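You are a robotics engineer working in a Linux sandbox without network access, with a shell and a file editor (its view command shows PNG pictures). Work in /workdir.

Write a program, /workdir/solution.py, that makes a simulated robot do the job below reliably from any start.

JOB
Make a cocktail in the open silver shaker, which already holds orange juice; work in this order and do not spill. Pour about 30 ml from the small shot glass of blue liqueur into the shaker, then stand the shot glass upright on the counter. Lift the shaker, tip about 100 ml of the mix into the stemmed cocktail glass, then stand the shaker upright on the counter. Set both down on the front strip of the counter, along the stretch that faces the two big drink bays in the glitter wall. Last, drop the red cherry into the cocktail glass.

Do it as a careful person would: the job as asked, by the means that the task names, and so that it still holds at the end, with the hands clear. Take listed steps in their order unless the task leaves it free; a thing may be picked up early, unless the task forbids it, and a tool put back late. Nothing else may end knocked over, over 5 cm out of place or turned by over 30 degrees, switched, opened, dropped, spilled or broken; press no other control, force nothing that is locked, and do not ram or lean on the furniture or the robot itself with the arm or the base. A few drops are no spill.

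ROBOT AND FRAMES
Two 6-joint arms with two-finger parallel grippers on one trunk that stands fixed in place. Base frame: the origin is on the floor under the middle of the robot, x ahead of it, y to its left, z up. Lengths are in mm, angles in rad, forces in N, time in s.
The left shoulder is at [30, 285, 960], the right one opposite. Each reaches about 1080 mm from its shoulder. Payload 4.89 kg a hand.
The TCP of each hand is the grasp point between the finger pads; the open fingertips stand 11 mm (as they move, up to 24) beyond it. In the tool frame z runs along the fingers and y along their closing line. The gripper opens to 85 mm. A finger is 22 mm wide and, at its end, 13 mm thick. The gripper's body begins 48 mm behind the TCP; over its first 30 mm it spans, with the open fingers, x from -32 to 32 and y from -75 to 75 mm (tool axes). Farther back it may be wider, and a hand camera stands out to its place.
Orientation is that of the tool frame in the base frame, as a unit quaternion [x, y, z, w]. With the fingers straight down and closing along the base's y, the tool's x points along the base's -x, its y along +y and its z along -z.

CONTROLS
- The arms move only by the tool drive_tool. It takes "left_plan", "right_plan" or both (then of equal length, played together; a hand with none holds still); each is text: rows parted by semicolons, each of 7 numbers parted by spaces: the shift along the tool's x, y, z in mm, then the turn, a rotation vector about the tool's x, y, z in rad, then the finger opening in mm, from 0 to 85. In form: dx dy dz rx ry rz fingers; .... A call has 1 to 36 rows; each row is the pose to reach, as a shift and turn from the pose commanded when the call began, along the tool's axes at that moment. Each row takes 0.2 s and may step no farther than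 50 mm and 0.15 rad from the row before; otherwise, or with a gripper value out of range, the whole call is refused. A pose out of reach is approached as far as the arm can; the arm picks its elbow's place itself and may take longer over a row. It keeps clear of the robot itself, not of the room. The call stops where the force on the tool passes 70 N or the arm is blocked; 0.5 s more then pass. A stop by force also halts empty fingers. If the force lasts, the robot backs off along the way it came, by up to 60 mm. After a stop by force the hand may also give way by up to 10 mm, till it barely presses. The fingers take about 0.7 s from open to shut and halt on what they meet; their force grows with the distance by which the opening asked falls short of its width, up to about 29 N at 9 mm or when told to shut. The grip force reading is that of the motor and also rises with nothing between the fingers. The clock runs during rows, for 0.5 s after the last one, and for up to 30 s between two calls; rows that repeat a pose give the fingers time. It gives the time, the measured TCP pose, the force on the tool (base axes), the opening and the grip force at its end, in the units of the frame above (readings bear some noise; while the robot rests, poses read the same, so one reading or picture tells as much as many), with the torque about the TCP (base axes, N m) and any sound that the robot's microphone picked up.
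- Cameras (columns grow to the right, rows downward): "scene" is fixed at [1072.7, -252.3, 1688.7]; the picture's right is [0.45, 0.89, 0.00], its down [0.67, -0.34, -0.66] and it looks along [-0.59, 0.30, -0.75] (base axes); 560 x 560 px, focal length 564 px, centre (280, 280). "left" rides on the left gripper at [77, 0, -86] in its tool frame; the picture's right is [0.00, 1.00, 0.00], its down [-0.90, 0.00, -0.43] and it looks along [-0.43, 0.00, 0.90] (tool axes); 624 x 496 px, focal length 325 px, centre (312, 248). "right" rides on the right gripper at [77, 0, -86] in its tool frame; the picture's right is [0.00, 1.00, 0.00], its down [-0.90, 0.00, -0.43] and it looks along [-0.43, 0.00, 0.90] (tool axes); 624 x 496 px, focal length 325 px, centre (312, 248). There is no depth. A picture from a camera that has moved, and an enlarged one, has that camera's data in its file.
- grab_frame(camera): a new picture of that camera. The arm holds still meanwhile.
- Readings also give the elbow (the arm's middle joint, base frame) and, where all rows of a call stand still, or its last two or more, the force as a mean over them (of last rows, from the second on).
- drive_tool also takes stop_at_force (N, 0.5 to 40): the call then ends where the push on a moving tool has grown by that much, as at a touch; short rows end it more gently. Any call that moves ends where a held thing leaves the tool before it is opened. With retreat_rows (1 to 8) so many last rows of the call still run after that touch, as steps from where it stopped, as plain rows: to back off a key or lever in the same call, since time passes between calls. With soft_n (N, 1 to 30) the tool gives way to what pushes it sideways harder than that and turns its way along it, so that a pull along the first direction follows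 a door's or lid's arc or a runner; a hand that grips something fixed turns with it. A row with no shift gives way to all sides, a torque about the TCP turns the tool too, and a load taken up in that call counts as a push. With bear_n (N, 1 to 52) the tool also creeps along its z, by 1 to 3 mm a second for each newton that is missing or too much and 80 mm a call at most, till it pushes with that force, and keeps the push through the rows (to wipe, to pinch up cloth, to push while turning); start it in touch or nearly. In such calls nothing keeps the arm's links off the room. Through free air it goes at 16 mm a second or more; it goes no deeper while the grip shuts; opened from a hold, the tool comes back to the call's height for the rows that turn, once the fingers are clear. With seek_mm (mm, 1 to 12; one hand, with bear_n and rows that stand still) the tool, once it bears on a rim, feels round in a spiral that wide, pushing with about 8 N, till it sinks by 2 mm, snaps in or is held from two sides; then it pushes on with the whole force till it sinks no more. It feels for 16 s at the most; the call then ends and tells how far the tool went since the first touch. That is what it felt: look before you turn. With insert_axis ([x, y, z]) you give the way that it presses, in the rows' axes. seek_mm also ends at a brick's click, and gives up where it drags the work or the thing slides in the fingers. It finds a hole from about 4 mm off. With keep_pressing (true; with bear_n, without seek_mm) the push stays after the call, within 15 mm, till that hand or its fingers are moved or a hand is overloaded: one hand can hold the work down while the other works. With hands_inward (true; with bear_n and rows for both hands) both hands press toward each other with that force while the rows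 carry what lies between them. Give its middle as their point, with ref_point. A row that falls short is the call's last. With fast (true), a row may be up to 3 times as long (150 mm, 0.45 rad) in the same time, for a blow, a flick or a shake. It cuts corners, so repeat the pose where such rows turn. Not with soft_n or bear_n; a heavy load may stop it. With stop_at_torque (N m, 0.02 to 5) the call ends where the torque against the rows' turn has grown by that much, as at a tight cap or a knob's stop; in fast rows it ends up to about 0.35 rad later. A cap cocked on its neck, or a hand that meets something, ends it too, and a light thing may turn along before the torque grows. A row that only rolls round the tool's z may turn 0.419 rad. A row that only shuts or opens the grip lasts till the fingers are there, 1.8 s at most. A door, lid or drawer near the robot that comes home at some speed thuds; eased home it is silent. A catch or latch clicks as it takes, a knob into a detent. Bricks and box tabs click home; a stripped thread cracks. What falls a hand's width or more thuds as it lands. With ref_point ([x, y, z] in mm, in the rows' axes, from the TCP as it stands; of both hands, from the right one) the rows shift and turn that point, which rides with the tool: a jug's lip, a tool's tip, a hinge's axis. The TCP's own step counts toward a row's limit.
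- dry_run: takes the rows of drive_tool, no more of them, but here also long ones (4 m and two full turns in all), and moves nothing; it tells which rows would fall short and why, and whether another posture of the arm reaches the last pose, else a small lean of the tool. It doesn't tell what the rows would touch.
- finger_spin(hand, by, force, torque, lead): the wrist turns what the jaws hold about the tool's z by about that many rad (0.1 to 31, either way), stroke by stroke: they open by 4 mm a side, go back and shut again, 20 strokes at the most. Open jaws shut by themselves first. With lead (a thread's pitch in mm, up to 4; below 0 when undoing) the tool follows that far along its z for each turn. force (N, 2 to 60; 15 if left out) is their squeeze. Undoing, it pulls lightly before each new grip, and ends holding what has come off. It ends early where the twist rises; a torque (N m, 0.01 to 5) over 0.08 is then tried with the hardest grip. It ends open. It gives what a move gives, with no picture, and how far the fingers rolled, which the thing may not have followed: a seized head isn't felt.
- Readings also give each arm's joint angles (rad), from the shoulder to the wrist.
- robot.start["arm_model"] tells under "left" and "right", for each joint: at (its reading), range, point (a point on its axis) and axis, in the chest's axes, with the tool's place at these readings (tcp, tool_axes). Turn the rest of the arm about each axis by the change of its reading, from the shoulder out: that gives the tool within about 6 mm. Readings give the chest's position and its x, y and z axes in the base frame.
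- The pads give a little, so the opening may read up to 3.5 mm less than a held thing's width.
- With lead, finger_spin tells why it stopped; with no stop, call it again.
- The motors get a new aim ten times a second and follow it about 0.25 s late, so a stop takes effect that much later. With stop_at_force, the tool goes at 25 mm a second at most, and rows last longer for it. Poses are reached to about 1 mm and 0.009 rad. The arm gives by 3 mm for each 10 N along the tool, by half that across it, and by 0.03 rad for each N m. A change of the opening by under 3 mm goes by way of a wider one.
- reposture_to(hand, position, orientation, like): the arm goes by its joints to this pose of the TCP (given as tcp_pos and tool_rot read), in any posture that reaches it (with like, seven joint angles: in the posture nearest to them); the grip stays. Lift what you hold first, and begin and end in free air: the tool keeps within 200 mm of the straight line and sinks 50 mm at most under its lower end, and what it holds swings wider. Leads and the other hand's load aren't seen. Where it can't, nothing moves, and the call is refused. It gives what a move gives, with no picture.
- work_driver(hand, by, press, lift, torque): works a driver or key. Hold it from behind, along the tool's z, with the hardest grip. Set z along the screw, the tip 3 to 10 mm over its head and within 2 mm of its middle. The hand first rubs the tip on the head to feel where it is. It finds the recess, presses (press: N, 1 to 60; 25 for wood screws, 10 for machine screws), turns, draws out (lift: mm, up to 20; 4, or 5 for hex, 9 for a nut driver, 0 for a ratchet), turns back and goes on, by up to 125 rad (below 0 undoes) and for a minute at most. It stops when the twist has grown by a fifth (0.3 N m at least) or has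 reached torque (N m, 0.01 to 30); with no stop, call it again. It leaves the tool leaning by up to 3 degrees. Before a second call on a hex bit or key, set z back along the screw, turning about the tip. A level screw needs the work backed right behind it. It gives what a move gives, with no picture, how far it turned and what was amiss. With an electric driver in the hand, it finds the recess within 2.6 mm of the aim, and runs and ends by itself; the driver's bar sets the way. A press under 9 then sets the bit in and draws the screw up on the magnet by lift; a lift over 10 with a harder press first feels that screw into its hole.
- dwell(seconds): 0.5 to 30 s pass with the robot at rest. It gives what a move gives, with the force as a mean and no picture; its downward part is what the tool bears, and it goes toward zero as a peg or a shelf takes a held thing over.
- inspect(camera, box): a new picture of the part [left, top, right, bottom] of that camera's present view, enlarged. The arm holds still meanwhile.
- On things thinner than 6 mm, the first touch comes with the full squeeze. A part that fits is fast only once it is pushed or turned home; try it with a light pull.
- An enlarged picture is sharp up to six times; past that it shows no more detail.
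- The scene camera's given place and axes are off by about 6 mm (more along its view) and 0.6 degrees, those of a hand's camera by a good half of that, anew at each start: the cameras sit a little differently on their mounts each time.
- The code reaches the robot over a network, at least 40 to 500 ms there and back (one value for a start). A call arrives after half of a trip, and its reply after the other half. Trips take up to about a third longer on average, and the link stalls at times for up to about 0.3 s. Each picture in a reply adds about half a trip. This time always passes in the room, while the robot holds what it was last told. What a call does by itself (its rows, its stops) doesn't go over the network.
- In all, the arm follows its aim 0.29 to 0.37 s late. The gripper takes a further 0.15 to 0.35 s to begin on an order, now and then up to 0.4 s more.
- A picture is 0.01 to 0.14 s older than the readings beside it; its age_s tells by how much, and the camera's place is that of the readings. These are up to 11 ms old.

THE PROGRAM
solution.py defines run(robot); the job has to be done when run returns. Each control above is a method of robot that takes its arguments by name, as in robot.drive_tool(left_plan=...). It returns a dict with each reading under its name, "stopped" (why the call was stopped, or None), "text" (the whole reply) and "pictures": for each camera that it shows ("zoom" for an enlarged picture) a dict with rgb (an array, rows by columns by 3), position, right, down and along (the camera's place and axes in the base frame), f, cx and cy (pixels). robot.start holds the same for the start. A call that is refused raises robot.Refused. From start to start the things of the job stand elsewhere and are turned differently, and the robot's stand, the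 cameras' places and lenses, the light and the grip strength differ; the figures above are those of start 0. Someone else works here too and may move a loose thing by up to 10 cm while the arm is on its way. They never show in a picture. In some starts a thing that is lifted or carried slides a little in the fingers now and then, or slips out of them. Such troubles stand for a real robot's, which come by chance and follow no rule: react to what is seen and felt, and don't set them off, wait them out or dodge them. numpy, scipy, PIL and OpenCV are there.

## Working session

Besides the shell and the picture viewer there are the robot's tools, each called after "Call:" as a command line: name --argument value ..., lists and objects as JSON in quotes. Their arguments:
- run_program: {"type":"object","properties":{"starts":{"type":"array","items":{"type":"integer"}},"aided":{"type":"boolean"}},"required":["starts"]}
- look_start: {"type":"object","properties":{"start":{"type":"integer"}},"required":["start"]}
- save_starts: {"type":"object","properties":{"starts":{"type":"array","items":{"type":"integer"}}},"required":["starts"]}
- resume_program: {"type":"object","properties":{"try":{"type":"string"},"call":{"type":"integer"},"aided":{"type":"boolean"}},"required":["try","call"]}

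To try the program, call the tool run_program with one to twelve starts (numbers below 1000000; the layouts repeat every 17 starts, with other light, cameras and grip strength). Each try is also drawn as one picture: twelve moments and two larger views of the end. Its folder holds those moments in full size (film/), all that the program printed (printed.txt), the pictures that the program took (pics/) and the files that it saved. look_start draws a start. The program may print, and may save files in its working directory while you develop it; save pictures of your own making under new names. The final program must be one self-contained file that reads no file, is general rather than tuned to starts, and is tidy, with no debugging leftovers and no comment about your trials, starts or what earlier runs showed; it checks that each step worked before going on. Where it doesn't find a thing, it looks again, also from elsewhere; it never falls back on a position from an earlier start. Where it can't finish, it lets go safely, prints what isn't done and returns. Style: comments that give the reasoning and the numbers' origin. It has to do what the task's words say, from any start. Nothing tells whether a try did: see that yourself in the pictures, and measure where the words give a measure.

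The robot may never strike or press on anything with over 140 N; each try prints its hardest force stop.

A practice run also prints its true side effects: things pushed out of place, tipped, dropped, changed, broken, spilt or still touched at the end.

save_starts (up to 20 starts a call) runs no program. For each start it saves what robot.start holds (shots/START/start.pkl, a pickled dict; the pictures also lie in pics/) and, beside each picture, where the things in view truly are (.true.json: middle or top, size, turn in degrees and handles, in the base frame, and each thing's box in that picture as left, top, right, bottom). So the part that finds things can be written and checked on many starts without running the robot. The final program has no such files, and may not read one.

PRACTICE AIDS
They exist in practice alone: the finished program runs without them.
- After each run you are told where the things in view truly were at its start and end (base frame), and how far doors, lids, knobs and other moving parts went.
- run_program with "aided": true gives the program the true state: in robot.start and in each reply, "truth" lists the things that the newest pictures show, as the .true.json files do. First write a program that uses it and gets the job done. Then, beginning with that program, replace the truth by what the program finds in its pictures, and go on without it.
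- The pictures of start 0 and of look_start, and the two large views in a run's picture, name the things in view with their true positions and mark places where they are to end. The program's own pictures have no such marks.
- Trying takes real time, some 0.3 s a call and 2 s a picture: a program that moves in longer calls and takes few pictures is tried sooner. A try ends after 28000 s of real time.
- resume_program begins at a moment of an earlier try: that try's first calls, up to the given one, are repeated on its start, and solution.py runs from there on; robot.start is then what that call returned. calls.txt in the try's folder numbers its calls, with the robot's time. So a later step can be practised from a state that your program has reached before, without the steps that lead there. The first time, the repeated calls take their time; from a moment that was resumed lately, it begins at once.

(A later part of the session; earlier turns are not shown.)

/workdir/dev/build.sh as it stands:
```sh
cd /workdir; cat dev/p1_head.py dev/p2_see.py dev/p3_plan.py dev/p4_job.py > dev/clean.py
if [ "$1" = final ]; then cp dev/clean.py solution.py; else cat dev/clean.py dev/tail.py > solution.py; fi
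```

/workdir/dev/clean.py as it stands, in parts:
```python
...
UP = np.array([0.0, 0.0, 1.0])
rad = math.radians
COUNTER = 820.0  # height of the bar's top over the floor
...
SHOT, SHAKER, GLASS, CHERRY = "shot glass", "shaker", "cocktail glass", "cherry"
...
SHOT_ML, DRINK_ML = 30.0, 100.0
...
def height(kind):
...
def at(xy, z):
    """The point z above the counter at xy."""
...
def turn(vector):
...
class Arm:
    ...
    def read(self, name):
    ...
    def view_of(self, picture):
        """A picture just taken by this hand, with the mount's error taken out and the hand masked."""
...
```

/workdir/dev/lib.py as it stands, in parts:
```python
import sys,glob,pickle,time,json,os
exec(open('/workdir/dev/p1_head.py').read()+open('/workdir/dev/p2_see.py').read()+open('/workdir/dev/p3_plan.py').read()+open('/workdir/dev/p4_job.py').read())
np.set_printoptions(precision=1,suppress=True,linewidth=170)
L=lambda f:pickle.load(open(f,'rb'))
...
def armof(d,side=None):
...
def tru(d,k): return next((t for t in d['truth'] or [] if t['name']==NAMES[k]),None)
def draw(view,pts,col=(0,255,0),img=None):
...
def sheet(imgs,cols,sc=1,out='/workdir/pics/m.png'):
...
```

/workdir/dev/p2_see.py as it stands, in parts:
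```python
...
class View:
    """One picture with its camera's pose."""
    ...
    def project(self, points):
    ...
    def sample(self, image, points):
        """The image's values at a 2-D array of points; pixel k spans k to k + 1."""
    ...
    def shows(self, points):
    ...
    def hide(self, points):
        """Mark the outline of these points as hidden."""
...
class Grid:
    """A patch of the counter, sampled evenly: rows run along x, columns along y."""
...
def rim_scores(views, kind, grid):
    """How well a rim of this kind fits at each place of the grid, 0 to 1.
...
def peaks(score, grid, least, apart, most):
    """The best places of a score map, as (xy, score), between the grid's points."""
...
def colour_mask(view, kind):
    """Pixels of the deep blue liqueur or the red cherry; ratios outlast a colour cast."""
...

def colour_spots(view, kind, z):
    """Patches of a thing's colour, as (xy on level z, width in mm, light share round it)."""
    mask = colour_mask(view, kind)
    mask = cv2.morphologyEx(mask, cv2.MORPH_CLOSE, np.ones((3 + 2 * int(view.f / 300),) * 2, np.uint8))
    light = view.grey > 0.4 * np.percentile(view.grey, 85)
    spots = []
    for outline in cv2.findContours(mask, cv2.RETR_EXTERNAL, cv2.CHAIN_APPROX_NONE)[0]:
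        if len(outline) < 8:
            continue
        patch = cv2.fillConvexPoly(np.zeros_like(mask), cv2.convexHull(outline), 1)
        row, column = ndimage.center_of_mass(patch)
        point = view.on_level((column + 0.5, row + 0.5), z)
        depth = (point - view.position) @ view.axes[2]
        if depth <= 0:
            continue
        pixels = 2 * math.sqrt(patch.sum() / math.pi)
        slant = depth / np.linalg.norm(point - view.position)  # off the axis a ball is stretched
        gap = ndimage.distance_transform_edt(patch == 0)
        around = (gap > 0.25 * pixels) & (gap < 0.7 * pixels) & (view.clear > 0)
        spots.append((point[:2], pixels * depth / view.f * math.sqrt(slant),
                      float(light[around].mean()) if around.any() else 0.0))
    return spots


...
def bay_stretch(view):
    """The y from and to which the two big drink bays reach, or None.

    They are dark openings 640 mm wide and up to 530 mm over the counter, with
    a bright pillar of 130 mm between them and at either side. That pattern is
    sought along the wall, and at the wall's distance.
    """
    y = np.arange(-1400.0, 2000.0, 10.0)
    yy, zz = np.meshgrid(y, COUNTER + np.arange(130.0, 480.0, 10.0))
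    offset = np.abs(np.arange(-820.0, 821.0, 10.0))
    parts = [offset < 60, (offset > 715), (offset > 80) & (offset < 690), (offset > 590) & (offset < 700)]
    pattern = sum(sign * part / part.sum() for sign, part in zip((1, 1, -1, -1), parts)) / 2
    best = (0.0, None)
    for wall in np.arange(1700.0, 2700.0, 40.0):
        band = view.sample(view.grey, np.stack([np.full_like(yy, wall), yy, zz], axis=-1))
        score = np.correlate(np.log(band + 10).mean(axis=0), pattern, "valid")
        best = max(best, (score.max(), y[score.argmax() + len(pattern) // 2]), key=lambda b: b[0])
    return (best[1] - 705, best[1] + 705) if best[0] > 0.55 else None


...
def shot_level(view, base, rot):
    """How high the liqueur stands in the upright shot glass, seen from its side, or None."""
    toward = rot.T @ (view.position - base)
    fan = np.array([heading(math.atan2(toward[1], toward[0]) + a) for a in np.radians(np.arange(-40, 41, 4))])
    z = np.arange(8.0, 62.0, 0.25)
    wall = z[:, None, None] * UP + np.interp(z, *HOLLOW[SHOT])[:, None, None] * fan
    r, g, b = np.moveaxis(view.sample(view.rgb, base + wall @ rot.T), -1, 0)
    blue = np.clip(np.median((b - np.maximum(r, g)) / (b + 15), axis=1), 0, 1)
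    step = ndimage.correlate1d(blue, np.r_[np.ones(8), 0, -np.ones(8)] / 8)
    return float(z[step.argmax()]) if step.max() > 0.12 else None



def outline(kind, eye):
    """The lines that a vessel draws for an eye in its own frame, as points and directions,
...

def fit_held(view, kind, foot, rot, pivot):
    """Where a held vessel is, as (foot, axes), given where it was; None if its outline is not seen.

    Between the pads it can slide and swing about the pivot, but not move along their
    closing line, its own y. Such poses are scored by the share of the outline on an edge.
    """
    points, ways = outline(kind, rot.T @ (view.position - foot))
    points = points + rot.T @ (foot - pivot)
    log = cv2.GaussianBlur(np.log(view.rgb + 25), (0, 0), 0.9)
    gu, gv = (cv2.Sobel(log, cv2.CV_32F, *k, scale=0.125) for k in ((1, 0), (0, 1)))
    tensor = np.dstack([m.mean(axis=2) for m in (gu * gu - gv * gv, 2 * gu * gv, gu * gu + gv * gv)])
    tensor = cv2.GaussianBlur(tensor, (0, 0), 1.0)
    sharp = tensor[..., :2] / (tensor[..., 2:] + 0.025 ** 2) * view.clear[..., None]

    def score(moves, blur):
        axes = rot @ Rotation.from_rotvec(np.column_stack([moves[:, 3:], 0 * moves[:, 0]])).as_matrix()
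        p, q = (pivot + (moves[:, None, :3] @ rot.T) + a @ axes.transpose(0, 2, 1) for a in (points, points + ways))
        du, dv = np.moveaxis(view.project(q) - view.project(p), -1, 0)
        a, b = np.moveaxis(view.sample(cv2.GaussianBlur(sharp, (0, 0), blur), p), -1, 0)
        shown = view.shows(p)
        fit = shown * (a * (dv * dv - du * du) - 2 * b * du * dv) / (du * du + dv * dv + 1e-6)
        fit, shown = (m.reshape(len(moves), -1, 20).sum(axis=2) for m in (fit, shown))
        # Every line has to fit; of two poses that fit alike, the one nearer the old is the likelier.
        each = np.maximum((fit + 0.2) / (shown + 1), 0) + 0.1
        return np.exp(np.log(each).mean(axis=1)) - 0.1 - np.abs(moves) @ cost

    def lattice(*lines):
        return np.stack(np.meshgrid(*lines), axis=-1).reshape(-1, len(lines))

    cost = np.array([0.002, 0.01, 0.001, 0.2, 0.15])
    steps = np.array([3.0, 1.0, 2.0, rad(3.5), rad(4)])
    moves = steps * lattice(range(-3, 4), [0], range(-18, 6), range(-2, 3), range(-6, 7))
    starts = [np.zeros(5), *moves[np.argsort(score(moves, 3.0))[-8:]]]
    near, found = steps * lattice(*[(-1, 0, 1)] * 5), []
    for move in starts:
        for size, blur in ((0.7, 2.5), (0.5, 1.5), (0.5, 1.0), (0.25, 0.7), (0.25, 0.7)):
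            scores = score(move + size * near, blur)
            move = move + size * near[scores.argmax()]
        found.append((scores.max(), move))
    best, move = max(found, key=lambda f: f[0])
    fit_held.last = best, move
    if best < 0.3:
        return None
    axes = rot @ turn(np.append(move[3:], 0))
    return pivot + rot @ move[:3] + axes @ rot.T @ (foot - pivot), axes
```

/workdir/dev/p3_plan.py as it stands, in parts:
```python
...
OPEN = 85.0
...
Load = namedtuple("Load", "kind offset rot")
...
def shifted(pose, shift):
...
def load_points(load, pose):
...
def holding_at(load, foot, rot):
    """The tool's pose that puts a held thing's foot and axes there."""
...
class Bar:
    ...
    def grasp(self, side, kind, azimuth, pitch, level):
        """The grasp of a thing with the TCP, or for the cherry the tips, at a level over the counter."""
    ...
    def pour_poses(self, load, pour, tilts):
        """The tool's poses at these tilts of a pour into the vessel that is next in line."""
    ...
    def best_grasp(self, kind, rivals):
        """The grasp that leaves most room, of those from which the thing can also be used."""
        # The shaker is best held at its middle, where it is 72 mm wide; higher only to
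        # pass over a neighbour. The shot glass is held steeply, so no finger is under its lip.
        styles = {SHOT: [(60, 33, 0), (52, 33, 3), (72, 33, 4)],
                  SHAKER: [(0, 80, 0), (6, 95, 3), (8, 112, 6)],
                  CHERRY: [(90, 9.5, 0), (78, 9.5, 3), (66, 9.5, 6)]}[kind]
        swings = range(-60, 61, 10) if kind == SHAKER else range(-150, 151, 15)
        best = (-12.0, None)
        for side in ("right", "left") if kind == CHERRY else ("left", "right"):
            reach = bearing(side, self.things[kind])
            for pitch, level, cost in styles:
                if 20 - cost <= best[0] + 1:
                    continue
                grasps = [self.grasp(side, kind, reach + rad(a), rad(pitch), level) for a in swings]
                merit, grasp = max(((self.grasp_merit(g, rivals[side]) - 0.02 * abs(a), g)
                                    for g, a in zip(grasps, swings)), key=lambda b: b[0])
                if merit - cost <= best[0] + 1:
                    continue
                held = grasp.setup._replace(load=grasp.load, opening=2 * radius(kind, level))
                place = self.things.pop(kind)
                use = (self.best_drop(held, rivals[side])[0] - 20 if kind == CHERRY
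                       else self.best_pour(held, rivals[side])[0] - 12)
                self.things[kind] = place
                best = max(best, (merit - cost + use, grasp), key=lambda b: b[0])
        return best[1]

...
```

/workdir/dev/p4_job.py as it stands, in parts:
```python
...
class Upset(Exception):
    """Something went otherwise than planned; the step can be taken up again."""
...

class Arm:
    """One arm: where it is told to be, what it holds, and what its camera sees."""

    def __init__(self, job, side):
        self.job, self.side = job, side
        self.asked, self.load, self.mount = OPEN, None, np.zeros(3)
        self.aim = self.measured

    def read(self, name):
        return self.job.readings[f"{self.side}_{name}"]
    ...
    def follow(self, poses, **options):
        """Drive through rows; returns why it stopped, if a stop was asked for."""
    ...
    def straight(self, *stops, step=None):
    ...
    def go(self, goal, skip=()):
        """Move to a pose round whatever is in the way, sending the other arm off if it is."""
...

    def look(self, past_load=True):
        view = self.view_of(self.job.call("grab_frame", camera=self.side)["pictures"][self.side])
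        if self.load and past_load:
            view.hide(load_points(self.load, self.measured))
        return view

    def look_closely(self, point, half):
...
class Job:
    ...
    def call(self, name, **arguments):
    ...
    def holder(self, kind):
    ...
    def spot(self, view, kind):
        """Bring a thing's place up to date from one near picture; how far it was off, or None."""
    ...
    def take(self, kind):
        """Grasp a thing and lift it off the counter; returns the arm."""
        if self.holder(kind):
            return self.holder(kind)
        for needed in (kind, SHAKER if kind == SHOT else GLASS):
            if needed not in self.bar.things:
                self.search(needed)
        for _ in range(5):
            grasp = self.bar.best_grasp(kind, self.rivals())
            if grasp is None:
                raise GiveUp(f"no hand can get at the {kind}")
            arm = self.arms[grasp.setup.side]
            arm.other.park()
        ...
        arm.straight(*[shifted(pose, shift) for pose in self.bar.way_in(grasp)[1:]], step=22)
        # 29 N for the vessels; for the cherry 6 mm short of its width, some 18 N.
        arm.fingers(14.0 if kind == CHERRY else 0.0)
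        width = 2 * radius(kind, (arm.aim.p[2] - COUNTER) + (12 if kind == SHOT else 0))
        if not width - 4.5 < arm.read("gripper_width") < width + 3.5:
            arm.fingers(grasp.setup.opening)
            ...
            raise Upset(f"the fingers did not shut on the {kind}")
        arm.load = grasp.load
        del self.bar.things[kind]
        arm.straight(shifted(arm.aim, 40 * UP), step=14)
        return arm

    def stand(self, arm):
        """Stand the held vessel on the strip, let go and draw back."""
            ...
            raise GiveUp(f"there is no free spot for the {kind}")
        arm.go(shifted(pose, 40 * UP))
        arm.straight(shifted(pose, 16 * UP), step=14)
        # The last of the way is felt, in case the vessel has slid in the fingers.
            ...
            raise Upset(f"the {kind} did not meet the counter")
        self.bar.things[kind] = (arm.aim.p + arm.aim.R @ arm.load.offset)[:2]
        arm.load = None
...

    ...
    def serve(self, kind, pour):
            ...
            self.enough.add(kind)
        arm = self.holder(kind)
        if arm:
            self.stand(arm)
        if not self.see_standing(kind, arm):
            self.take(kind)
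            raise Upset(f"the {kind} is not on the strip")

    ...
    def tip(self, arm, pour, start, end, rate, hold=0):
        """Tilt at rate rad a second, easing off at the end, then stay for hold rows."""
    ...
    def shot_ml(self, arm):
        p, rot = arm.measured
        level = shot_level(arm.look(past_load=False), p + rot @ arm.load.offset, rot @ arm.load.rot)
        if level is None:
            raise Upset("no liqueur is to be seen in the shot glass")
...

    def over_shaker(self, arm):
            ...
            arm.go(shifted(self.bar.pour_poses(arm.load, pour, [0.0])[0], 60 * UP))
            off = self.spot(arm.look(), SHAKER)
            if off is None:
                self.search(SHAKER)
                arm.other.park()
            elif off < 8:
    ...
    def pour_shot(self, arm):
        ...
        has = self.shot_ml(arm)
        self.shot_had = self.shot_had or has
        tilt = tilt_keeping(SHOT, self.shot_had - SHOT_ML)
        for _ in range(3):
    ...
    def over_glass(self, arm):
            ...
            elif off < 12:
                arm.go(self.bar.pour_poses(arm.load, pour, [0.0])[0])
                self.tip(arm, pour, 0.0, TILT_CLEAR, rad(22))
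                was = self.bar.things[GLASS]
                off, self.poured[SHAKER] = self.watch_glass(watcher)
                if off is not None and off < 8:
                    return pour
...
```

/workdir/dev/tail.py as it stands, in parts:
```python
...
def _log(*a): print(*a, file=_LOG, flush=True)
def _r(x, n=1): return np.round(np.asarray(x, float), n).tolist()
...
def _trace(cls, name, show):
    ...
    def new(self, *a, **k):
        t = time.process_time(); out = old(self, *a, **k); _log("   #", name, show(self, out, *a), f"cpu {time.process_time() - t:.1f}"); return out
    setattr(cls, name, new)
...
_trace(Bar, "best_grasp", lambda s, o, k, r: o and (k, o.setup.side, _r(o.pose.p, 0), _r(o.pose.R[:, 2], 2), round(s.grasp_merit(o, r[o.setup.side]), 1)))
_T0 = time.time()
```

```bash
cd /workdir && python - <<'E'
s=open('dev/p2_see.py').read()
a=s.index('def fit_held')
s=s[:a]+'''def fit_held(view, kind, foot, rot, pivot):
    """Where a held vessel is, as (foot, axes), given where it was; None if its outline is not seen.

    Between the pads it can slide and swing about the pivot, but hardly move along their
    closing line, its own y. Such poses are scored by the share of each line on an edge.
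    """
    points, ways = outline(kind, rot.T @ (view.position - foot))
    points = points + rot.T @ (foot - pivot)
    log = cv2.GaussianBlur(np.log(view.rgb + 25), (0, 0), 0.9)
    gu, gv = (cv2.Sobel(log, cv2.CV_32F, *k, scale=0.125) for k in ((1, 0), (0, 1)))
    tensor = np.dstack([m.mean(axis=2) for m in (gu * gu - gv * gv, 2 * gu * gv, gu * gu + gv * gv)])
    tensor = cv2.GaussianBlur(tensor, (0, 0), 1.0)
    sharp = tensor[..., :2] / (tensor[..., 2:] + 0.025 ** 2) * view.clear[..., None]
    edges = {blur: cv2.GaussianBlur(sharp, (0, 0), blur) for blur in (3.0, 1.5, 0.7)}
    blue = cv2.GaussianBlur(colour_mask(view, SHOT).astype(np.float32), (0, 0), 2.0)

    def score(moves, blur):
        axes = rot @ Rotation.from_rotvec(np.column_stack([moves[:, 3:], 0 * moves[:, 0]])).as_matrix()
        p, q = (pivot + moves[:, None, :3] @ rot.T + a @ axes.transpose(0, 2, 1) for a in (points, points + ways))
        du, dv = np.moveaxis(view.project(q) - view.project(p), -1, 0)
        a, b = np.moveaxis(view.sample(edges[blur], p), -1, 0)
        shown = view.shows(p)
        fit = shown * (a * (dv * dv - du * du) - 2 * b * du * dv) / (du * du + dv * dv + 1e-6)
        fit, shown = (m.reshape(len(moves), -1, 20).sum(axis=2) for m in (fit, shown))
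        each = (fit + 0.2) / (shown + 1)
        if kind == SHOT:  # the glass is full of arcs; the one on which the blue begins is the base's
            above, below = (view.sample(blue, p[:, -20:] + z * axes[:, None, :, 2]) for z in (6, -4))
            each = np.column_stack([each, (above - below).mean(axis=1)])
        # Every line has to fit; of two poses that fit alike, the one nearer the old is the likelier.
        return np.exp(np.log(np.maximum(each, 0) + 0.1).mean(axis=1)) - 0.1 - np.abs(moves) @ cost

    def lattice(*lines):
        return steps * np.stack(np.meshgrid(*lines), axis=-1).reshape(-1, len(lines))

    # A move is a shift along x, y and z, and a turn about x and y.
    steps, cost = np.array([3.0, 1.0, 2.0, rad(3.5), rad(4)]), np.array([0.002, 0.01, 0.001, 0.2, 0.15])
    starts, near, found = [np.zeros(5)], lattice(*[(-1, 0, 1)] * 5), []
    for low in range(-18, 6, 3):
        moves = lattice(range(-3, 4), [0], range(low, low + 3), range(-2, 3), range(-6, 7))
        starts.append(moves[score(moves, 3.0).argmax()])
    for move in starts:
        for size, blur in ((0.7, 3.0), (0.7, 1.5), (0.5, 1.5), (0.5, 1.5), (0.25, 0.7), (0.25, 0.7)):
            scores = score(move + size * near, blur)
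            move = move + size * near[scores.argmax()]
        found.append((scores.max(), move))
    best, move = max(found, key=lambda f: f[0])
    fit_held.last = best, move
    if best < 0.3:
        return None
    axes = rot @ turn(np.append(move[3:], 0))
    return pivot + rot @ move[:3] + axes @ rot.T @ (foot - pivot), axes

'''
# bays: only what the picture really shows counts
s=s.replace('''        band = view.sample(view.grey, np.stack([np.full_like(yy, wall), yy, zz], axis=-1))
        score = np.correlate(np.log(band + 10).mean(axis=0), pattern, "valid")
''','''        points = np.stack([np.full_like(yy, wall), yy, zz], axis=-1)
        band = np.log(view.sample(view.grey, points) + 10).mean(axis=0)
        whole = np.correlate(view.shows(points).mean(axis=0) > 0.7, np.ones(len(pattern)), "valid") == len(pattern)
        score = np.correlate(band, pattern, "valid") * whole
''')
s=s.replace("    return (best[1] - 705, best[1] + 705) if best[0] > 0.55 else None","    bay_stretch.last = best\n    return (best[1] - 705, best[1] + 705) if best[0] > 0.55 else None")
open('dev/p2_see.py','w').write(s)
E
python dev/t_held.py runs/009_start0/v0{16,18,24}.pkl
cat > /tmp/t.py <<'E'
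exec(open('/workdir/dev/lib.py').read())
for d in sorted(glob.glob('runs/007*')):
    for n in ['l2','l0','r1']:
        print(d,n,bay_stretch(View(L(f'{d}/{n}.pkl'))),np.round(bay_stretch.last[0],2),end='; ')
    print()
d=L('runs/009_start0/v009.pkl'); print(bay_stretch(armof(d).view_of(d['pic'])),bay_stretch.last)
E
python /tmp/t.py
```

```text
009_start0/v016.pkl shot glass 0.46 [ -4.5  -0.7 -13.5] [-4.4 -4. ] 0.7s err [  3.   -0.8 -16.6] tilt 7 vs 6.1 level 40.0
009_start0/v018.pkl shot glass 0.54 [ -1.3  -1.4 -15.7] [-2.8 -2.2] 0.6s err [  0.5  -0.5 -13.7] tilt 6 vs 3.3 level 39.25
009_start0/v024.pkl shot glass 0.35 [  3.9  -2.1 -30.1] [-6.1 -3. ] 0.6s err [-2.9 -0.8  1.6] tilt 7 vs 6.9 level None
runs/007_start1 l2 (np.float64(-395.0), np.float64(1015.0)) 1.41; runs/007_start1 l0 None 0.0; runs/007_start1 r1 None 0.0; 
runs/007_start15 l2 (np.float64(-375.0), np.float64(1035.0)) 1.4; runs/007_start15 l0 None 0.0; runs/007_start15 r1 None 0.0; 
runs/007_start19 l2 (np.float64(-375.0), np.float64(1035.0)) 1.49; runs/007_start19 l0 None 0.0; runs/007_start19 r1 None 0.0; 
runs/007_start27 l2 (np.float64(-375.0), np.float64(1035.0)) 1.49; runs/007_start27 l0 None 0.0; runs/007_start27 r1 None 0.0; 
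runs/007_start3 l2 (np.float64(-395.0), np.float64(1015.0)) 1.46; runs/007_start3 l0 None 0.0; runs/007_start3 r1 None 0.0; 
runs/007_start4 l2 (np.float64(-325.0), np.float64(1085.0)) 1.46; runs/007_start4 l0 None 0.0; runs/007_start4 r1 None 0.0; 
(np.float64(-375.0), np.float64(1035.0)) (np.float64(1.4626910148244916), np.float64(330.0))
```

```bash
cd /workdir && sed -i 's/if best\[0\] > 0.55 else None/if best[0] > 0.8 else None/; /bay_stretch.last/d' dev/p2_see.py && cat > /tmp/t.py <<'E'
exec(open('/workdir/dev/lib.py').read())
src=open('dev/p2_see.py').read(); src=src[src.index('def fit_held'):].replace("        return np.exp(","        fit_held.each=each; return np.exp(").replace("        found.append((scores.max(), move))","        found.append((scores.max(), move)); print(round(scores.max(),2),move[:3],np.degrees(move[3:]),(fit_held.each[scores.argmax()]*100).round())").replace("[np.zeros(5)],","[np.array([0,-1.5,-29.5,-.11,0])],")
exec(src); out=[]
for f in ['runs/009_start0/v016.pkl','runs/009_start0/v018.pkl']:
    d=L(f); a=armof(d); v=a.view_of(d['pic']); p,R=a.measured
    fit_held(v,SHOT,p+R@a.load.offset,R@a.load.rot,p)
    print(v.rgb[170:260:5,305].astype(int).tolist())
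E
python /tmp/t.py
```

```text
0.42 [  2.8  -1.7 -31.4] [-7.2  1. ] [77. 85. 78. 70. 40. 37. 10.]
0.42 [  2.2  -1.9 -31.1] [-7.  0.] [78. 82. 79. 72. 44. 32. 10.]
0.39 [  7.7  -2.4 -23.7] [-7.  -1.8] [71. 88. 48.  7. 64. 35. 75.]
0.44 [  0.2  -0.9 -17.2] [-5.4  0.4] [77. 89. 47. 15. 57. 27. 69.]
0.46 [ -4.5  -0.7 -13.5] [-4.4 -4. ] [79. 88. 52. 20. 61. 30. 64.]
0.46 [ -4.7  -0.7 -13.4] [-4.5 -4.2] [80. 88. 52. 20. 61. 29. 64.]
0.37 [-6.9 -1.4 -7.9] [-2.1  1. ] [73. 79. 20. 20. 65. 19. 52.]
0.35 [-9.4 -0.9 -5.8] [-3.5 -0.8] [68. 75. 20. 20. 65. 19. 49.]
0.2 [-2.6 -0.7  1.7] [-2.8  0. ] [57. 75. 20. 20. 23.  3.  8.]
[[93, 91, 90], [72, 73, 75], [140, 142, 146], [45, 47, 48], [62, 62, 66], [50, 49, 54], [32, 63, 141], [23, 24, 35], [21, 18, 31], [22, 19, 35], [20, 20, 58], [22, 20, 52], [22, 20, 54], [21, 18, 70], [13, 12, 85], [12, 11, 93], [13, 12, 96], [12, 9, 97]]
0.47 [  4.9  -2.7 -32.4] [-4.6  2. ] [74. 71. 84. 74. 56. 51. 17.]
0.47 [  9.8  -1.9 -35.5] [-7. 17.] [61. 74. 55. 60. 53. 78. 51.]
0.48 [  3.9  -2.4 -20.7] [-4.5 -6.8] [64. 82. 49. 32. 69. 52. 58.]
0.54 [ -1.3  -1.4 -15.7] [-2.8 -2.2] [76. 83. 47. 57. 68. 43. 50.]
0.54 [ -1.3  -1.6 -15.5] [-3.7 -3.2] [77. 81. 48. 54. 73. 46. 51.]
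0.52 [  0.   -0.4 -12.9] [-6.3  9.8] [72. 78. 66. 70. 70. 31. 39.]
0.43 [-3.2 -0.2 -9.8] [-6.1  3.6] [78. 78. 70. 20. 53. 34. 34.]
0.34 [-5.4 -0.4 -0.4] [-1.9  0. ] [73. 78. 20. 20. 39. 33. 25.]
0.34 [-6.  -0.9  0.2] [-1.1  0. ] [71. 77. 20. 20. 38. 34. 27.]
[[70, 66, 68], [74, 74, 77], [121, 123, 123], [95, 96, 95], [72, 74, 75], [34, 35, 43], [25, 58, 106], [21, 19, 26], [21, 20, 35], [17, 15, 50], [18, 17, 65], [14, 13, 43], [10, 9, 69], [13, 12, 39], [13, 12, 36], [14, 13, 35], [13, 12, 79], [13, 13, 137]]
```

```bash
cd /workdir && python - <<'E'
s=open('dev/p2_see.py').read()
s=s.replace('''    blue = cv2.GaussianBlur(colour_mask(view, SHOT).astype(np.float32), (0, 0), 2.0)
''','''    blue = cv2.GaussianBlur(np.clip(5 * blueness(view.rgb) - 0.3, 0, 1), (0, 0), 1.5)
''')
s=s.replace('''def colour_spots(''','''def blueness(rgb):
    return (rgb[..., 2] - rgb[..., :2].max(axis=-1)) / (rgb[..., 2] + 15)


def colour_spots(''')
s=s.replace('''    r, g, b = np.moveaxis(view.sample(view.rgb, base + wall @ rot.T), -1, 0)
    blue = np.clip(np.median((b - np.maximum(r, g)) / (b + 15), axis=1), 0, 1)
''','''    blue = np.clip(np.median(blueness(view.sample(view.rgb, base + wall @ rot.T)), axis=1), 0, 1)
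''')
s=s.replace("each = (fit + 0.2) / (shown + 1)","each = (fit + 0.1) / (shown + 1)")
open('dev/p2_see.py','w').write(s)
E
python dev/t_held.py runs/009_start0/v0{16,18,24}.pkl
```

```text
009_start0/v016.pkl shot glass 0.55 [  3.   -1.9 -31.4] [-7.  1.] 0.7s err [-3.1 -0.9  1.5] tilt 7 vs 7.2 level 52.75
009_start0/v018.pkl shot glass 0.56 [  3.8  -2.1 -29.6] [-6.8  8.8] 0.7s err [-3.5 -0.2 -0.3] tilt 6 vs 11.2 level 45.75
009_start0/v024.pkl shot glass 0.35 [  3.9  -2.1 -30.1] [-6.1 -3. ] 0.7s err [-2.9 -0.8  1.6] tilt 7 vs 6.9 level None
```

```bash
cd /workdir && python - <<'E'
s=open('dev/p3_plan.py').read()
s=s.replace("SHAKER: [(0, 80, 0), (6, 95, 3), (8, 112, 6)],","SHAKER: [(0, 92, 0), (6, 98, 3), (8, 112, 6)],")
s=s.replace('''        # The shaker is best held at its middle, where it is 72 mm wide; higher only to
        # pass over a neighbour.''','''        # The shaker is held just over its middle, so that the camera sees its rim; higher only
        # to pass over a neighbour.''')
open('dev/p3_plan.py','w').write(s)
s=open('dev/p4_job.py').read()
s=s.replace('''        self.asked, self.load, self.mount = OPEN, None, np.zeros(3)
''','''        self.asked, self.mount = OPEN, np.zeros(3)
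        self.load = self.grasped = None  # how the thing sits in the hand now, and how it was meant to
''')
s=s.replace('''    def look(self, past_load=True):
        view = self.view_of(self.job.call("grab_frame", camera=self.side)["pictures"][self.side])
        if self.load and past_load:
            view.hide(load_points(self.load, self.measured))
        return view
''','''    def look(self):
        """A picture from this hand; it also tells whether a held vessel has slid."""
        view = self.view_of(self.job.call("grab_frame", camera=self.side)["pictures"][self.side])
        if self.load and self.load.kind != CHERRY:
            p, rot = self.measured
            fit = fit_held(view, self.load.kind, p + rot @ self.load.offset, rot @ self.load.rot, p)
            seen = fit and Load(self.load.kind, rot.T @ (fit[0] - p), rot.T @ fit[1])
            if seen and drift(seen, self.load) > 6:
                self.load = seen
        if self.load:
            view.hide(load_points(self.load, self.measured))
        return view

    @property
    def loose(self):
        """Whether the held thing has slid too far to be used so."""
        return drift(self.load, self.grasped) > 14
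''')
s=s.replace('''class Arm:
''','''def drift(a, b):
    """How far the foot or the top of a held thing lies apart in two of its poses."""
    return max(np.linalg.norm(a.offset - b.offset + z * (a.rot - b.rot)[:, 2]) for z in (0, height(a.kind)))


class Arm:
''')
s=s.replace('''        if self.holder(kind):
            return self.holder(kind)
        for needed''','''        arm = self.holder(kind)
        if arm and not arm.loose:
            return arm
        if arm:
            self.stand(arm)
        for needed''')
s=s.replace('''        arm.load = grasp.load
        del self.bar.things[kind]
        arm.straight(shifted(arm.aim, 40 * UP), step=14)
        return arm
''','''        arm.load = arm.grasped = grasp.load
        del self.bar.things[kind]
        arm.look()
        arm.straight(shifted(arm.aim, 40 * UP), step=14)
        arm.look()
        if arm.loose:
            self.lower(arm)
            raise Upset(f"the {kind} slid in the fingers")
        return arm
''')
a=s.index("        arm.go(shifted(pose, 40 * UP))\n        arm.straight(shifted(pose, 16"); b=s.index("        self.bar.things[kind] = (arm.aim.p + arm.aim.R @ arm.load.offset)[:2]")
s=s[:a]+'''        arm.go(shifted(pose, 45 * UP))
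        arm.look()
        self.lower(arm)

    def lower(self, arm):
        """Put the held vessel straight down, upright, feeling for the counter; let go and draw back."""
        kind, foot = arm.load.kind, arm.aim.p + arm.aim.R @ arm.load.offset
        pose = holding_at(arm.load, at(foot, 0), turn(arm.azimuth * UP))
        over = max(foot[2] - COUNTER, 6)
        arm.straight(shifted(pose, over * UP), step=14)
        if not arm.follow([shifted(pose, z * UP) for z in np.arange(over - 3, -12, -3)], stop_at_force=2.5):
            raise Upset(f"the {kind} did not meet the counter")
'''+s[b:]
s=s.replace('''        p, rot = arm.measured
        level = shot_level(arm.look(past_load=False), p + rot @ arm.load.offset, rot @ arm.load.rot)
''','''        view, (p, rot) = arm.look(), arm.measured
        level = shot_level(view, p + rot @ arm.load.offset, rot @ arm.load.rot)
''')
s=s.replace('''        self.shot_had = self.shot_had or has
''','''        if self.shot_had is None and has < SHOT_ML + 5:
            raise Upset("the level in the shot glass is unclear")
        self.shot_had = self.shot_had or has
''')
s=s.replace('''            off = self.spot(arm.look(), SHAKER)
            if off is None:''','''            off = self.spot(arm.look(), SHAKER)
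            if arm.loose:
                raise Upset("the shot glass slid in the fingers")
            if off is None:''')
s=s.replace('''                arm.go(self.bar.pour_poses(arm.load, pour, [0.0])[0])
                self.tip(''','''                arm.go(self.bar.pour_poses(arm.load, pour, [0.0])[0])
                arm.look()
                if arm.loose:
                    raise Upset("the shaker slid in the fingers")
                self.tip(''')
s=s.replace('''                was = self.bar.things[GLASS]
                off, self.poured[SHAKER]''','''                was = self.bar.things[GLASS]
                arm.look()
                off, self.poured[SHAKER]''')
open('dev/p4_job.py','w').write(s)
s=open('dev/tail.py').read()
s=s.replace("_T0 = time.time()",'''_trace(Arm, "look", lambda s, o: (s.load.kind, round(fit_held.last[0], 2), _r(fit_held.last[1][:3]), _r(np.degrees(fit_held.last[1][3:])), "drift", round(drift(s.load, s.grasped), 1)) if s.load and s.load.kind != CHERRY else "")
_T0 = time.time()''').replace('''_log("   #", name, show(self, out, *a), f"cpu {time.process_time() - t:.1f}"); return out''','''txt = show(self, out, *a)
        if not isinstance(txt, str): _log("   #", name, txt, f"cpu {time.process_time() - t:.1f}")
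        return out''')
open('dev/tail.py','w').write(s)
E
sh dev/build.sh; python -c "import solution"; rm -f log.txt
```

```text
(no output)
```

Call:
run_program --starts '[0,2,4,6]' --aided true

```text
start 0: the program ran to its end; ended at 235 s after 145 calls; force stops 0; side effects: spilled 7 ml or g; something was spilt; picture: runs/010_start0/film.png
truly, at the start (base frame, mm): shot glass middle [620.0, 270.0, 850.0], turned -95.0 degrees; cocktail shaker middle [631.0, 150.0, 903.0], turned 101.0 degrees; bar counter front top [780.0, 300.0, 820.0], turned -90.0 degrees; cocktail glass middle [717.0, -71.0, 890.0], turned 85.0 degrees; cocktail cherry middle [745.0, -190.0, 829.0], turned 44.0 degrees
truly, at the end (base frame, mm): shot glass middle [648.0, 364.0, 850.0], turned -85.0 degrees; cocktail shaker middle [631.0, 150.0, 903.0], turned 101.0 degrees; bar counter front top [780.0, 300.0, 820.0], turned -90.0 degrees; cocktail glass middle [717.0, -71.0, 890.0], turned 85.0 degrees; cocktail cherry middle [745.0, -190.0, 829.0], turned 44.0 degrees; soda button middle [715.0, -490.0, 861.0], slid to -0.0 (shut 0.0, open 4.0)
truly, parts that move: soda button slides from 0 (shut) to 4 (open) mm: -0 at the start, -0 to -0 on the way, -0 at the end; cola button slides from 0 (shut) to 4 (open) mm: -0 at the start, -0 to -0 on the way, -0 at the end; top tool unit drawer slides from 0 (shut) to 475 (open) mm: 0 at the start, 0 to 0 on the way, 0 at the end; second tool unit drawer slides from 0 (shut) to 475 (open) mm: 0 at the start, 0 to 0 on the way, 0 at the end
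Trying again: the shot glass slid in the fingers.
Trying again: the shot glass slid in the fingers.
Trying again: the shot glass slid in the fingers.
Trying again: the shot glass does not stay put.
Trying again: the shot glass slid in the fingers.
Not done, because it went wrong five times: pouring the liqueur and standing the shot glass; pouring the drink and standing the shaker; dropping in the cherry.
Poured -6 ml of liqueur and 0 ml of the mix.

start 2: the program ran to its end; ended at 246 s after 211 calls; force stops 0; side effects: none; picture: runs/010_start2/film.png
truly, at the start (base frame, mm): shot glass middle [724.0, 185.0, 850.0], turned 174.0 degrees; cocktail shaker middle [567.0, 3.0, 903.0], turned 103.0 degrees; bar counter front top [730.0, 300.0, 820.0], turned -90.0 degrees; cocktail glass middle [706.0, -120.0, 890.0], turned -1.0 degrees; cocktail cherry middle [547.0, -195.0, 829.0], turned -82.0 degrees
truly, at the end (base frame, mm): shot glass middle [724.0, 185.0, 850.0], turned 174.0 degrees; cocktail shaker middle [567.0, 3.0, 903.0], turned 103.0 degrees; bar counter front top [730.0, 300.0, 820.0], turned -90.0 degrees; cocktail glass middle [706.0, -120.0, 890.0], turned -1.0 degrees; cocktail cherry middle [547.0, -195.0, 829.0], turned -82.0 degrees; soda button middle [665.0, -490.0, 861.0], slid to -0.0 (shut 0.0, open 4.0); cola button middle [665.0, -549.0, 861.0], slid to -0.0 (shut 0.0, open 4.0); mixer main switch middle [660.0, -622.0, 866.0], turned to 90.0 degrees (shut 0.0, open 90.0)
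truly, parts that move: soda button slides from 0 (shut) to 4 (open) mm: -0 at the start, -0 to -0 on the way, -0 at the end; cola button slides from 0 (shut) to 4 (open) mm: -0 at the start, -0 to -0 on the way, -0 at the end; top tool unit drawer slides from 0 (shut) to 475 (open) mm: 0 at the start, 0 to 0 on the way, 0 at the end; second tool unit drawer slides from 0 (shut) to 475 (open) mm: 0 at the start, 0 to 0 on the way, 0 at the end; mixer main switch turns from 0 (shut) to 90 (open) degrees: 90 at the start, 90 to 90 on the way, 90 at the end
Trying again: the shot glass does not stay put.
Trying again: the shot glass does not stay put.
Trying again: the shot glass does not stay put.
Trying again: the shot glass does not stay put.
Trying again: the shot glass does not stay put.
Not done, because it went wrong five times: pouring the liqueur and standing the shot glass; pouring the drink and standing the shaker; dropping in the cherry.
Poured 0 ml of liqueur and 0 ml of the mix.

start 4: the program ran to its end; ended at 301 s after 236 calls; force stops 0; side effects: shot glass tipped; picture: runs/010_start4/film.png
truly, at the start (base frame, mm): shot glass middle [792.0, 314.0, 850.0], turned 24.0 degrees; cocktail shaker middle [645.0, 182.0, 903.0], turned 156.0 degrees; bar counter front top [780.0, 350.0, 820.0], turned -90.0 degrees; cocktail glass middle [617.0, -43.0, 890.0], turned 87.0 degrees; cocktail cherry middle [620.0, -217.0, 829.0], turned -89.0 degrees
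truly, at the end (base frame, mm): shot glass middle [734.0, 402.0, 841.0], turned 78.0 degrees; cocktail shaker middle [645.0, 182.0, 903.0], turned 156.0 degrees; bar counter front top [780.0, 350.0, 820.0], turned -90.0 degrees; cocktail glass middle [617.0, -43.0, 890.0], turned 87.0 degrees; cocktail cherry middle [620.0, -217.0, 829.0], turned -89.0 degrees; soda button middle [715.0, -440.0, 861.0], slid to -0.0 (shut 0.0, open 4.0); cola button middle [715.0, -499.0, 861.0], slid to -0.0 (shut 0.0, open 4.0)
truly, parts that move: soda button slides from 0 (shut) to 4 (open) mm: -0 at the start, -0 to -0 on the way, -0 at the end; cola button slides from 0 (shut) to 4 (open) mm: -0 at the start, -0 to -0 on the way, -0 at the end; mixer main switch turns from 0 (shut) to 90 (open) degrees: 90 at the start, 90 to 90 on the way, 90 at the end; top tool unit drawer slides from 0 (shut) to 475 (open) mm: 0 at the start, 0 to 0 on the way, 0 at the end; second tool unit drawer slides from 0 (shut) to 475 (open) mm: 0 at the start, 0 to 0 on the way, 0 at the end
Trying again: the shot glass does not stay put.
Trying again: the shot glass does not stay put.
Trying again: the shot glass does not stay put.
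Trying again: the shot glass does not stay put.
Not done, because the shot glass is not to be seen standing on the counter: pouring the liqueur and standing the shot glass; pouring the drink and standing the shaker; dropping in the cherry.
Poured 26 ml of liqueur and 0 ml of the mix.

start 6: the program ran to its end; ended at 311 s after 211 calls; force stops 0; side effects: none; picture: runs/010_start6/film.png
truly, at the start (base frame, mm): shot glass middle [748.0, 269.0, 850.0], turned -143.0 degrees; cocktail shaker middle [632.0, 91.0, 903.0], turned 37.0 degrees; bar counter front top [780.0, 300.0, 820.0], turned -90.0 degrees; cocktail glass middle [717.0, -143.0, 890.0], turned -14.0 degrees; cocktail cherry middle [785.0, -297.0, 829.0], turned -12.0 degrees
truly, at the end (base frame, mm): shot glass middle [748.0, 269.0, 850.0], turned -143.0 degrees; cocktail shaker middle [632.0, 91.0, 903.0], turned 37.0 degrees; bar counter front top [780.0, 300.0, 820.0], turned -90.0 degrees; cocktail glass middle [717.0, -143.0, 890.0], turned -14.0 degrees; cocktail cherry middle [785.0, -297.0, 829.0], turned -12.0 degrees; soda button middle [715.0, -490.0, 861.0], slid to -0.0 (shut 0.0, open 4.0)
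truly, parts that move: soda button slides from 0 (shut) to 4 (open) mm: -0 at the start, -0 to -0 on the way, -0 at the end; cola button slides from 0 (shut) to 4 (open) mm: -0 at the start, -0 to -0 on the way, -0 at the end; top tool unit drawer slides from 0 (shut) to 475 (open) mm: 0 at the start, 0 to 0 on the way, 0 at the end; second tool unit drawer slides from 0 (shut) to 475 (open) mm: 0 at the start, 0 to 0 on the way, 0 at the end
Trying again: the shot glass does not stay put.
Trying again: the shot glass does not stay put.
Trying again: the shot glass does not stay put.
Trying again: the shot glass does not stay put.
Trying again: the shot glass does not stay put.
Not done, because it went wrong five times: pouring the liqueur and standing the shot glass; pouring the drink and standing the shaker; dropping in the cherry.
Poured 0 ml of liqueur and 0 ml of the mix.
```

```bash
cd /workdir; cat > dev/lg.sh <<'E'
# short log: only comments, moves and held errors
grep -E '#|MOVED|HELD|force|block' runs/$1/log.txt | sed -E 's/ cpu 0\.[0-9]//; s/^([0-9]+ [0-9.]+) \[[0-9]+\] grab_ . [^ ]+ \[[^]]*\]/\1/; s/shot glass/shot/g; s/cocktail //g; s/, /,/g; s/ +/ /g' | cut -c1-${2:-170}
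E
sh dev/lg.sh 010_start0 | head -70; sh dev/lg.sh 010_start2 | head -8;  sh dev/lg.sh 010_start4 | head -40
```

```text
 # survey (574.0,[-375.0,1035.0],{'shot': [619.6,270.0],'shaker': [630.6,150.6],'glass': [715.4,-69.7],'cherry': [745.1,-189.2]},[('tumbler',[868.0,-119.0]),('tumbler',[8
 # best_grasp ('shot','left',[620.0,270.0,853.0],[0.48,-0.14,-0.87],20.0)
 # spot ('shot',1.0,[618.6,270.1],'err',[-1.4,0.1])
15 24.8 47.1 HELD shot err [3.0,0.7,0.0] tilt 0 vs 0
 # look ('shot',np.float64(0.39),[5.7,0.2,-1.5],[0.0,0.0],'drift',np.float64(0.0))
17 27.8 47.1 HELD shot err [2.4,-0.3,0.0] tilt 0 vs 0
 # look ('shot',np.float64(0.38),[7.6,0.2,-3.1],[0.0,0.0],'drift',np.float64(8.3))
18 27.8 47.1 HELD shot err [-5.3,-0.6,3.1] tilt 0 vs 0
 # look ('shot',np.float64(0.4),[0.0,0.0,0.0],[0.0,0.0],'drift',np.float64(8.3))
 # shot_ml 52.8
 # plan_pour ([-13.0,0.0],0.0)
20 34.2 47.1 HELD shot err [-5.4,-0.1,3.3] tilt 1 vs 0
 # look ('shot',np.float64(0.4),[-5.2,0.0,3.5],[0.9,-23.0],'drift',np.float64(17.1))
 # spot ('shaker',0.8,[630.1,150.0],'err',[-0.9,0.0])
22 40.4 47.1 HELD shot err [-2.8,-0.2,-2.6] tilt 23 vs 0
 # look ('shot',np.float64(0.4),[0.3,-1.6,-3.7],[0.0,-4.0],'drift',np.float64(17.1))
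24 46.6 [177] drive l take/stand/lower/follow [671.0,375.0,858.0] 47.1 stopped in row 15 (left hand): the force on the tool changed by as much as was asked; the commanded
 # best_grasp ('shot','left',[676.0,375.0,853.0],[0.49,0.07,-0.87],20.0)
 # spot ('shot',None,[675.6,374.5],'err',[22.6,-4.5])
 # best_grasp ('shot','left',[652.0,379.0,853.0],[0.49,0.08,-0.87],20.0)
 # spot ('shot',1.2,[653.1,378.7],'err',[0.1,-0.3])
39 68.7 47.4 HELD shot err [0.0,-0.3,0.1] tilt 0 vs 0
 # look ('shot',np.float64(0.44),[4.2,-0.5,-2.3],[-2.4,-15.4],'drift',np.float64(13.1))
41 71.5 47.4 HELD shot err [-4.8,0.5,3.4] tilt 0 vs 16
 # look ('shot',np.float64(0.47),[-2.2,0.0,5.5],[0.9,-8.0],'drift',np.float64(15.1))
43 78.4 [280] drive l take/lower/follow [665.0,381.0,857.0] 47.4 stopped in row 16 (left hand): the force on the tool changed by as much as was asked; the commanded pose 
 # best_grasp ('shot','left',[667.0,381.0,853.0],[0.49,0.08,-0.87],20.0)
 # spot ('shot',None,[666.7,380.8],'err',[23.7,2.8])
 # best_grasp ('shot','left',[643.0,379.0,853.0],[0.49,0.08,-0.87],20.0)
 # spot ('shot',1.1,[643.6,377.9],'err',[0.6,-0.1])
58 99.8 47.7 HELD shot err [-2.6,0.1,-0.8] tilt 0 vs 0
 # look ('shot',np.float64(0.45),[1.5,0.0,-1.9],[0.0,1.0],'drift',np.float64(0.0))
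60 102.6 47.7 HELD shot err [-2.2,0.3,-0.9] tilt 0 vs 0
 # look ('shot',np.float64(0.41),[-1.2,-0.5,1.9],[0.0,-25.0],'drift',np.float64(13.7))
61 102.6 47.7 HELD shot err [-3.3,0.8,-1.9] tilt 0 vs 25
 # look ('shot',np.float64(0.49),[-1.5,-0.2,2.4],[0.0,-1.4],'drift',np.float64(13.7)) cpu 1.0
 # shot_ml 58.7 cpu 1.0
 # plan_pour ([17.0,0.0],0.0)
63 110.1 47.7 HELD shot err [-2.3,0.1,-2.3] tilt 20 vs 0
 # look ('shot',np.float64(0.43),[-3.0,1.2,2.9],[1.9,-6.8],'drift',np.float64(19.6))
 # spot ('shaker',0.6,[630.6,149.7],'err',[-0.4,-0.3])
65 116.4 47.7 HELD shot err [-0.0,-0.7,-4.9] tilt 27 vs 0
 # look ('shot',np.float64(0.43),[0.0,0.0,-0.5],[0.0,-2.8],'drift',np.float64(19.6))
67 122.2 [428] drive l take/stand/lower/follow [677.0,375.0,857.0] 47.7 stopped in row 14 (left hand): the force on the tool changed by as much as was asked; the commande
 # best_grasp ('shot','left',[674.0,375.0,853.0],[0.49,0.07,-0.87],20.0)
 # spot ('shot',None,[674.1,374.6],'err',[19.1,7.6])
 # best_grasp ('shot','left',[655.0,367.0,853.0],[0.5,0.07,-0.87],20.0)
 # spot ('shot',None,[655.3,366.5],'err',[0.3,-0.5])
 # best_grasp ('shot','left',[655.0,367.0,853.0],[0.5,0.07,-0.87],20.0)
 # spot ('shot',None,[655.3,366.5],'err',[0.3,-0.5])
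 # best_grasp ('shot','left',[655.0,366.0,853.0],[0.5,0.07,-0.87],20.0)
 # spot ('shot',None,[654.8,366.5],'err',[-0.2,-0.5])
 # best_grasp ('shot','left',[655.0,366.0,853.0],[0.5,0.07,-0.87],20.0)
 # spot ('shot',None,[655.3,366.2],'err',[0.3,-0.8])
 # best_grasp ('shot','left',[655.0,367.0,853.0],[0.5,0.07,-0.87],20.0)
 # spot ('shot',None,[655.2,366.6],'err',[0.2,-0.4])
 # best_grasp ('shot','left',[655.0,366.0,853.0],[0.5,0.07,-0.87],20.0)
 # spot ('shot',None,[655.0,366.4],'err',[0.0,-0.6])
 # best_grasp ('shot','left',[655.0,366.0,853.0],[0.5,0.07,-0.87],20.0)
 # spot ('shot',None,[655.3,366.1],'err',[0.3,-0.9])
 # best_grasp ('shot','left',[655.0,366.0,853.0],[0.5,0.07,-0.87],20.0)
 # spot ('shot',0.1,[655.3,366.5],'err',[0.3,-0.5])
138 217.8 48.5 HELD shot err [-1.4,0.2,1.4] tilt 0 vs 0
 # look ('shot',np.float64(0.44),[2.2,0.0,0.2],[0.9,0.8],'drift',np.float64(0.0))
140 220.7 48.5 HELD shot err [-1.6,0.3,1.4] tilt 0 vs 0
 # look ('shot',np.float64(0.41),[2.2,1.6,2.0],[2.4,-24.0],'drift',np.float64(16.7))
142 227.7 [686] drive l take/lower/follow [668.0,370.0,855.0] 48.5 stopped in row 16 (left hand): the force on the tool changed by as much as was asked; the commanded pos
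 # survey (526.0,[-395.0,1015.0],{'shot': [723.1,184.2],'shaker': [566.3,1.6],'glass': [705.2,-122.0],'cherry': [546.2,-196.0]},[('tumbler',[812.0,-1.0]),('tumbler',[825.
 # best_grasp ('shot','left',[723.0,184.0,853.0],[0.49,-0.07,-0.87],20.0)
 # spot ('shot',None,[723.1,184.2],'err',[-0.9,-0.8])
 # best_grasp ('shot','left',[723.0,185.0,853.0],[0.49,-0.07,-0.87],20.0)
 # spot ('shot',None,[722.8,184.7],'err',[-1.2,-0.3])
 # best_grasp ('shot','left',[722.0,185.0,853.0],[0.49,-0.07,-0.87],20.0)
 # spot ('shot',None,[722.3,185.1],'err',[-1.7,0.1])
 # best_grasp ('shot','left',[722.0,185.0,853.0],[0.49,-0.07,-0.87],20.0)
 # survey (562.0,[-325.0,1085.0],{'shot': [791.9,314.3],'shaker': [644.5,182.0],'glass': [615.8,-43.6],'cherry': [620.3,-218.2]},[('tumbler',[895.0,114.0]),('tumbler',[89
 # best_grasp ('shot','left',[792.0,314.0,853.0],[0.5,0.02,-0.87],20.0)
 # spot ('shot',None,[791.9,314.3],'err',[-0.1,0.3])
 # best_grasp ('shot','left',[790.0,314.0,853.0],[0.5,0.02,-0.87],20.0)
 # spot ('shot',None,[790.1,313.7],'err',[-1.9,-0.3])
 # best_grasp ('shot','left',[790.0,313.0,853.0],[0.5,0.02,-0.87],20.0)
 # spot ('shot',None,[790.2,313.4],'err',[-1.8,-0.6])
 # best_grasp ('shot','left',[791.0,313.0,853.0],[0.5,0.02,-0.87],20.0)
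 # spot ('shot',None,[790.6,313.3],'err',[-1.4,-0.7])
 # best_grasp ('shot','left',[791.0,314.0,853.0],[0.5,0.02,-0.87],20.0)
 # spot ('shot',None,[790.8,313.5],'err',[-1.2,-0.5])
 # best_grasp ('shot','left',[790.0,313.0,853.0],[0.5,0.02,-0.87],20.0)
 # spot ('shot',None,[789.9,313.2],'err',[-2.1,-0.8])
 # best_grasp ('shot','left',[790.0,313.0,853.0],[0.5,0.02,-0.87],20.0)
 # spot ('shot',None,[790.0,313.4],'err',[-2.0,-0.6])
 # best_grasp ('shot','left',[790.0,313.0,853.0],[0.5,0.02,-0.87],20.0)
 # spot ('shot',None,[790.2,313.3],'err',[-1.8,-0.7])
 # best_grasp ('shot','left',[791.0,313.0,853.0],[0.5,0.02,-0.87],20.0)
 # spot ('shot',None,[790.8,313.2],'err',[-1.2,-0.8])
 # best_grasp ('shot','left',[790.0,314.0,853.0],[0.5,0.02,-0.87],20.0)
 # spot ('shot',None,[789.7,313.7],'err',[-2.3,-0.3])
 # best_grasp ('shot','left',[791.0,314.0,853.0],[0.5,0.02,-0.87],20.0)
 # spot ('shot',None,[791.1,313.5],'err',[-0.9,-0.5])
 # best_grasp ('shot','left',[790.0,313.0,853.0],[0.5,0.02,-0.87],20.0)
 # spot ('shot',None,[790.1,313.5],'err',[-1.9,-0.5])
 # best_grasp ('shot','left',[792.0,313.0,853.0],[0.5,0.02,-0.87],20.0)
 # spot ('shot',None,[791.6,313.5],'err',[-0.4,-0.5])
 # best_grasp ('shot','left',[791.0,313.0,853.0],[0.5,0.02,-0.87],20.0)
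 # spot ('shot',None,[790.7,313.3],'err',[-1.3,-0.7])
 # best_grasp ('shot','left',[790.0,313.0,853.0],[0.5,0.02,-0.87],20.0)
 # spot ('shot',None,[790.4,313.5],'err',[-1.6,-0.5])
 # best_grasp ('shot','left',[790.0,314.0,853.0],[0.5,0.02,-0.87],20.0)
 # spot ('shot',None,[790.1,313.7],'err',[-1.9,-0.3])
 # best_grasp ('shot','left',[790.0,313.0,853.0],[0.5,0.02,-0.87],20.0)
 # spot ('shot',None,[790.4,313.4],'err',[-1.6,-0.6])
 # best_grasp ('shot','left',[790.0,314.0,853.0],[0.5,0.02,-0.87],20.0)
 # spot ('shot',None,[790.4,313.7],'err',[-1.6,-0.3])
 # best_grasp ('shot','left',[790.0,313.0,853.0],[0.5,0.02,-0.87],20.0)
 # spot ('shot',None,[790.0,313.3],'err',[-2.0,-0.7])
 # best_grasp ('shot','left',[790.0,313.0,853.0],[0.5,0.02,-0.87],20.0)
```

```bash
cd /workdir && cat > /tmp/t.py <<'E'
exec(open('/workdir/dev/lib.py').read())
out=[]
for r in ['2','4','6']:
    d=L(f'runs/010_start{r}/v012.pkl'); a=armof(d); v=a.view_of(d['pic']); T=tru(d,SHOT); xy=np.array(T['centre'][:2])
    g=Grid(xy-16,xy+16,.7)
    print([(s[0]-xy,round(s[1]),round(s[2],2)) for s in colour_spots(v,SHOT,34)],[(p-xy,round(s,2)) for p,s in peaks(rim_scores([v],SHOT,g),g,0,5,2)])
    out.append(v.rgb.astype(np.uint8)[130:380,190:440])
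for n in (15,20,60):
    d=L(f'runs/010_start0/v{n:03d}.pkl'); a=armof(d); v=a.view_of(d['pic']); p,R=a.measured; T=tru(d,SHOT)
    ax=np.eye(3); foot=T['centre']-30*ax[:,2]
    out.append(draw(v,foot+outline(SHOT,ax.T@(v.position-foot))[0]@ax.T)[220:470,190:440])
sheet(out,3,1.7)
E
python /tmp/t.py
```

```text
[(array([ 25.9, -21.6]), 4, 0.18), (array([ -6. , -14.9]), 8, 0.41)] [(array([ 0.2, -0.3]), 0.78), (array([-3.6,  0.2]), 0.68)]
[(array([ 6. , 14.9]), 11, 0.24), (array([-17.8,   9.8]), 13, 0.12), (array([ -7.8, -12.4]), 21, 0.17)] [(array([-5.9, -0.2]), 0.65), (array([ 0.7, -0.8]), 0.61)]
[(array([ -8.6, -13.1]), 7, 0.41)] [(array([1.2, 0.2]), 0.69), (array([-4.9,  0.5]), 0.58)]
```

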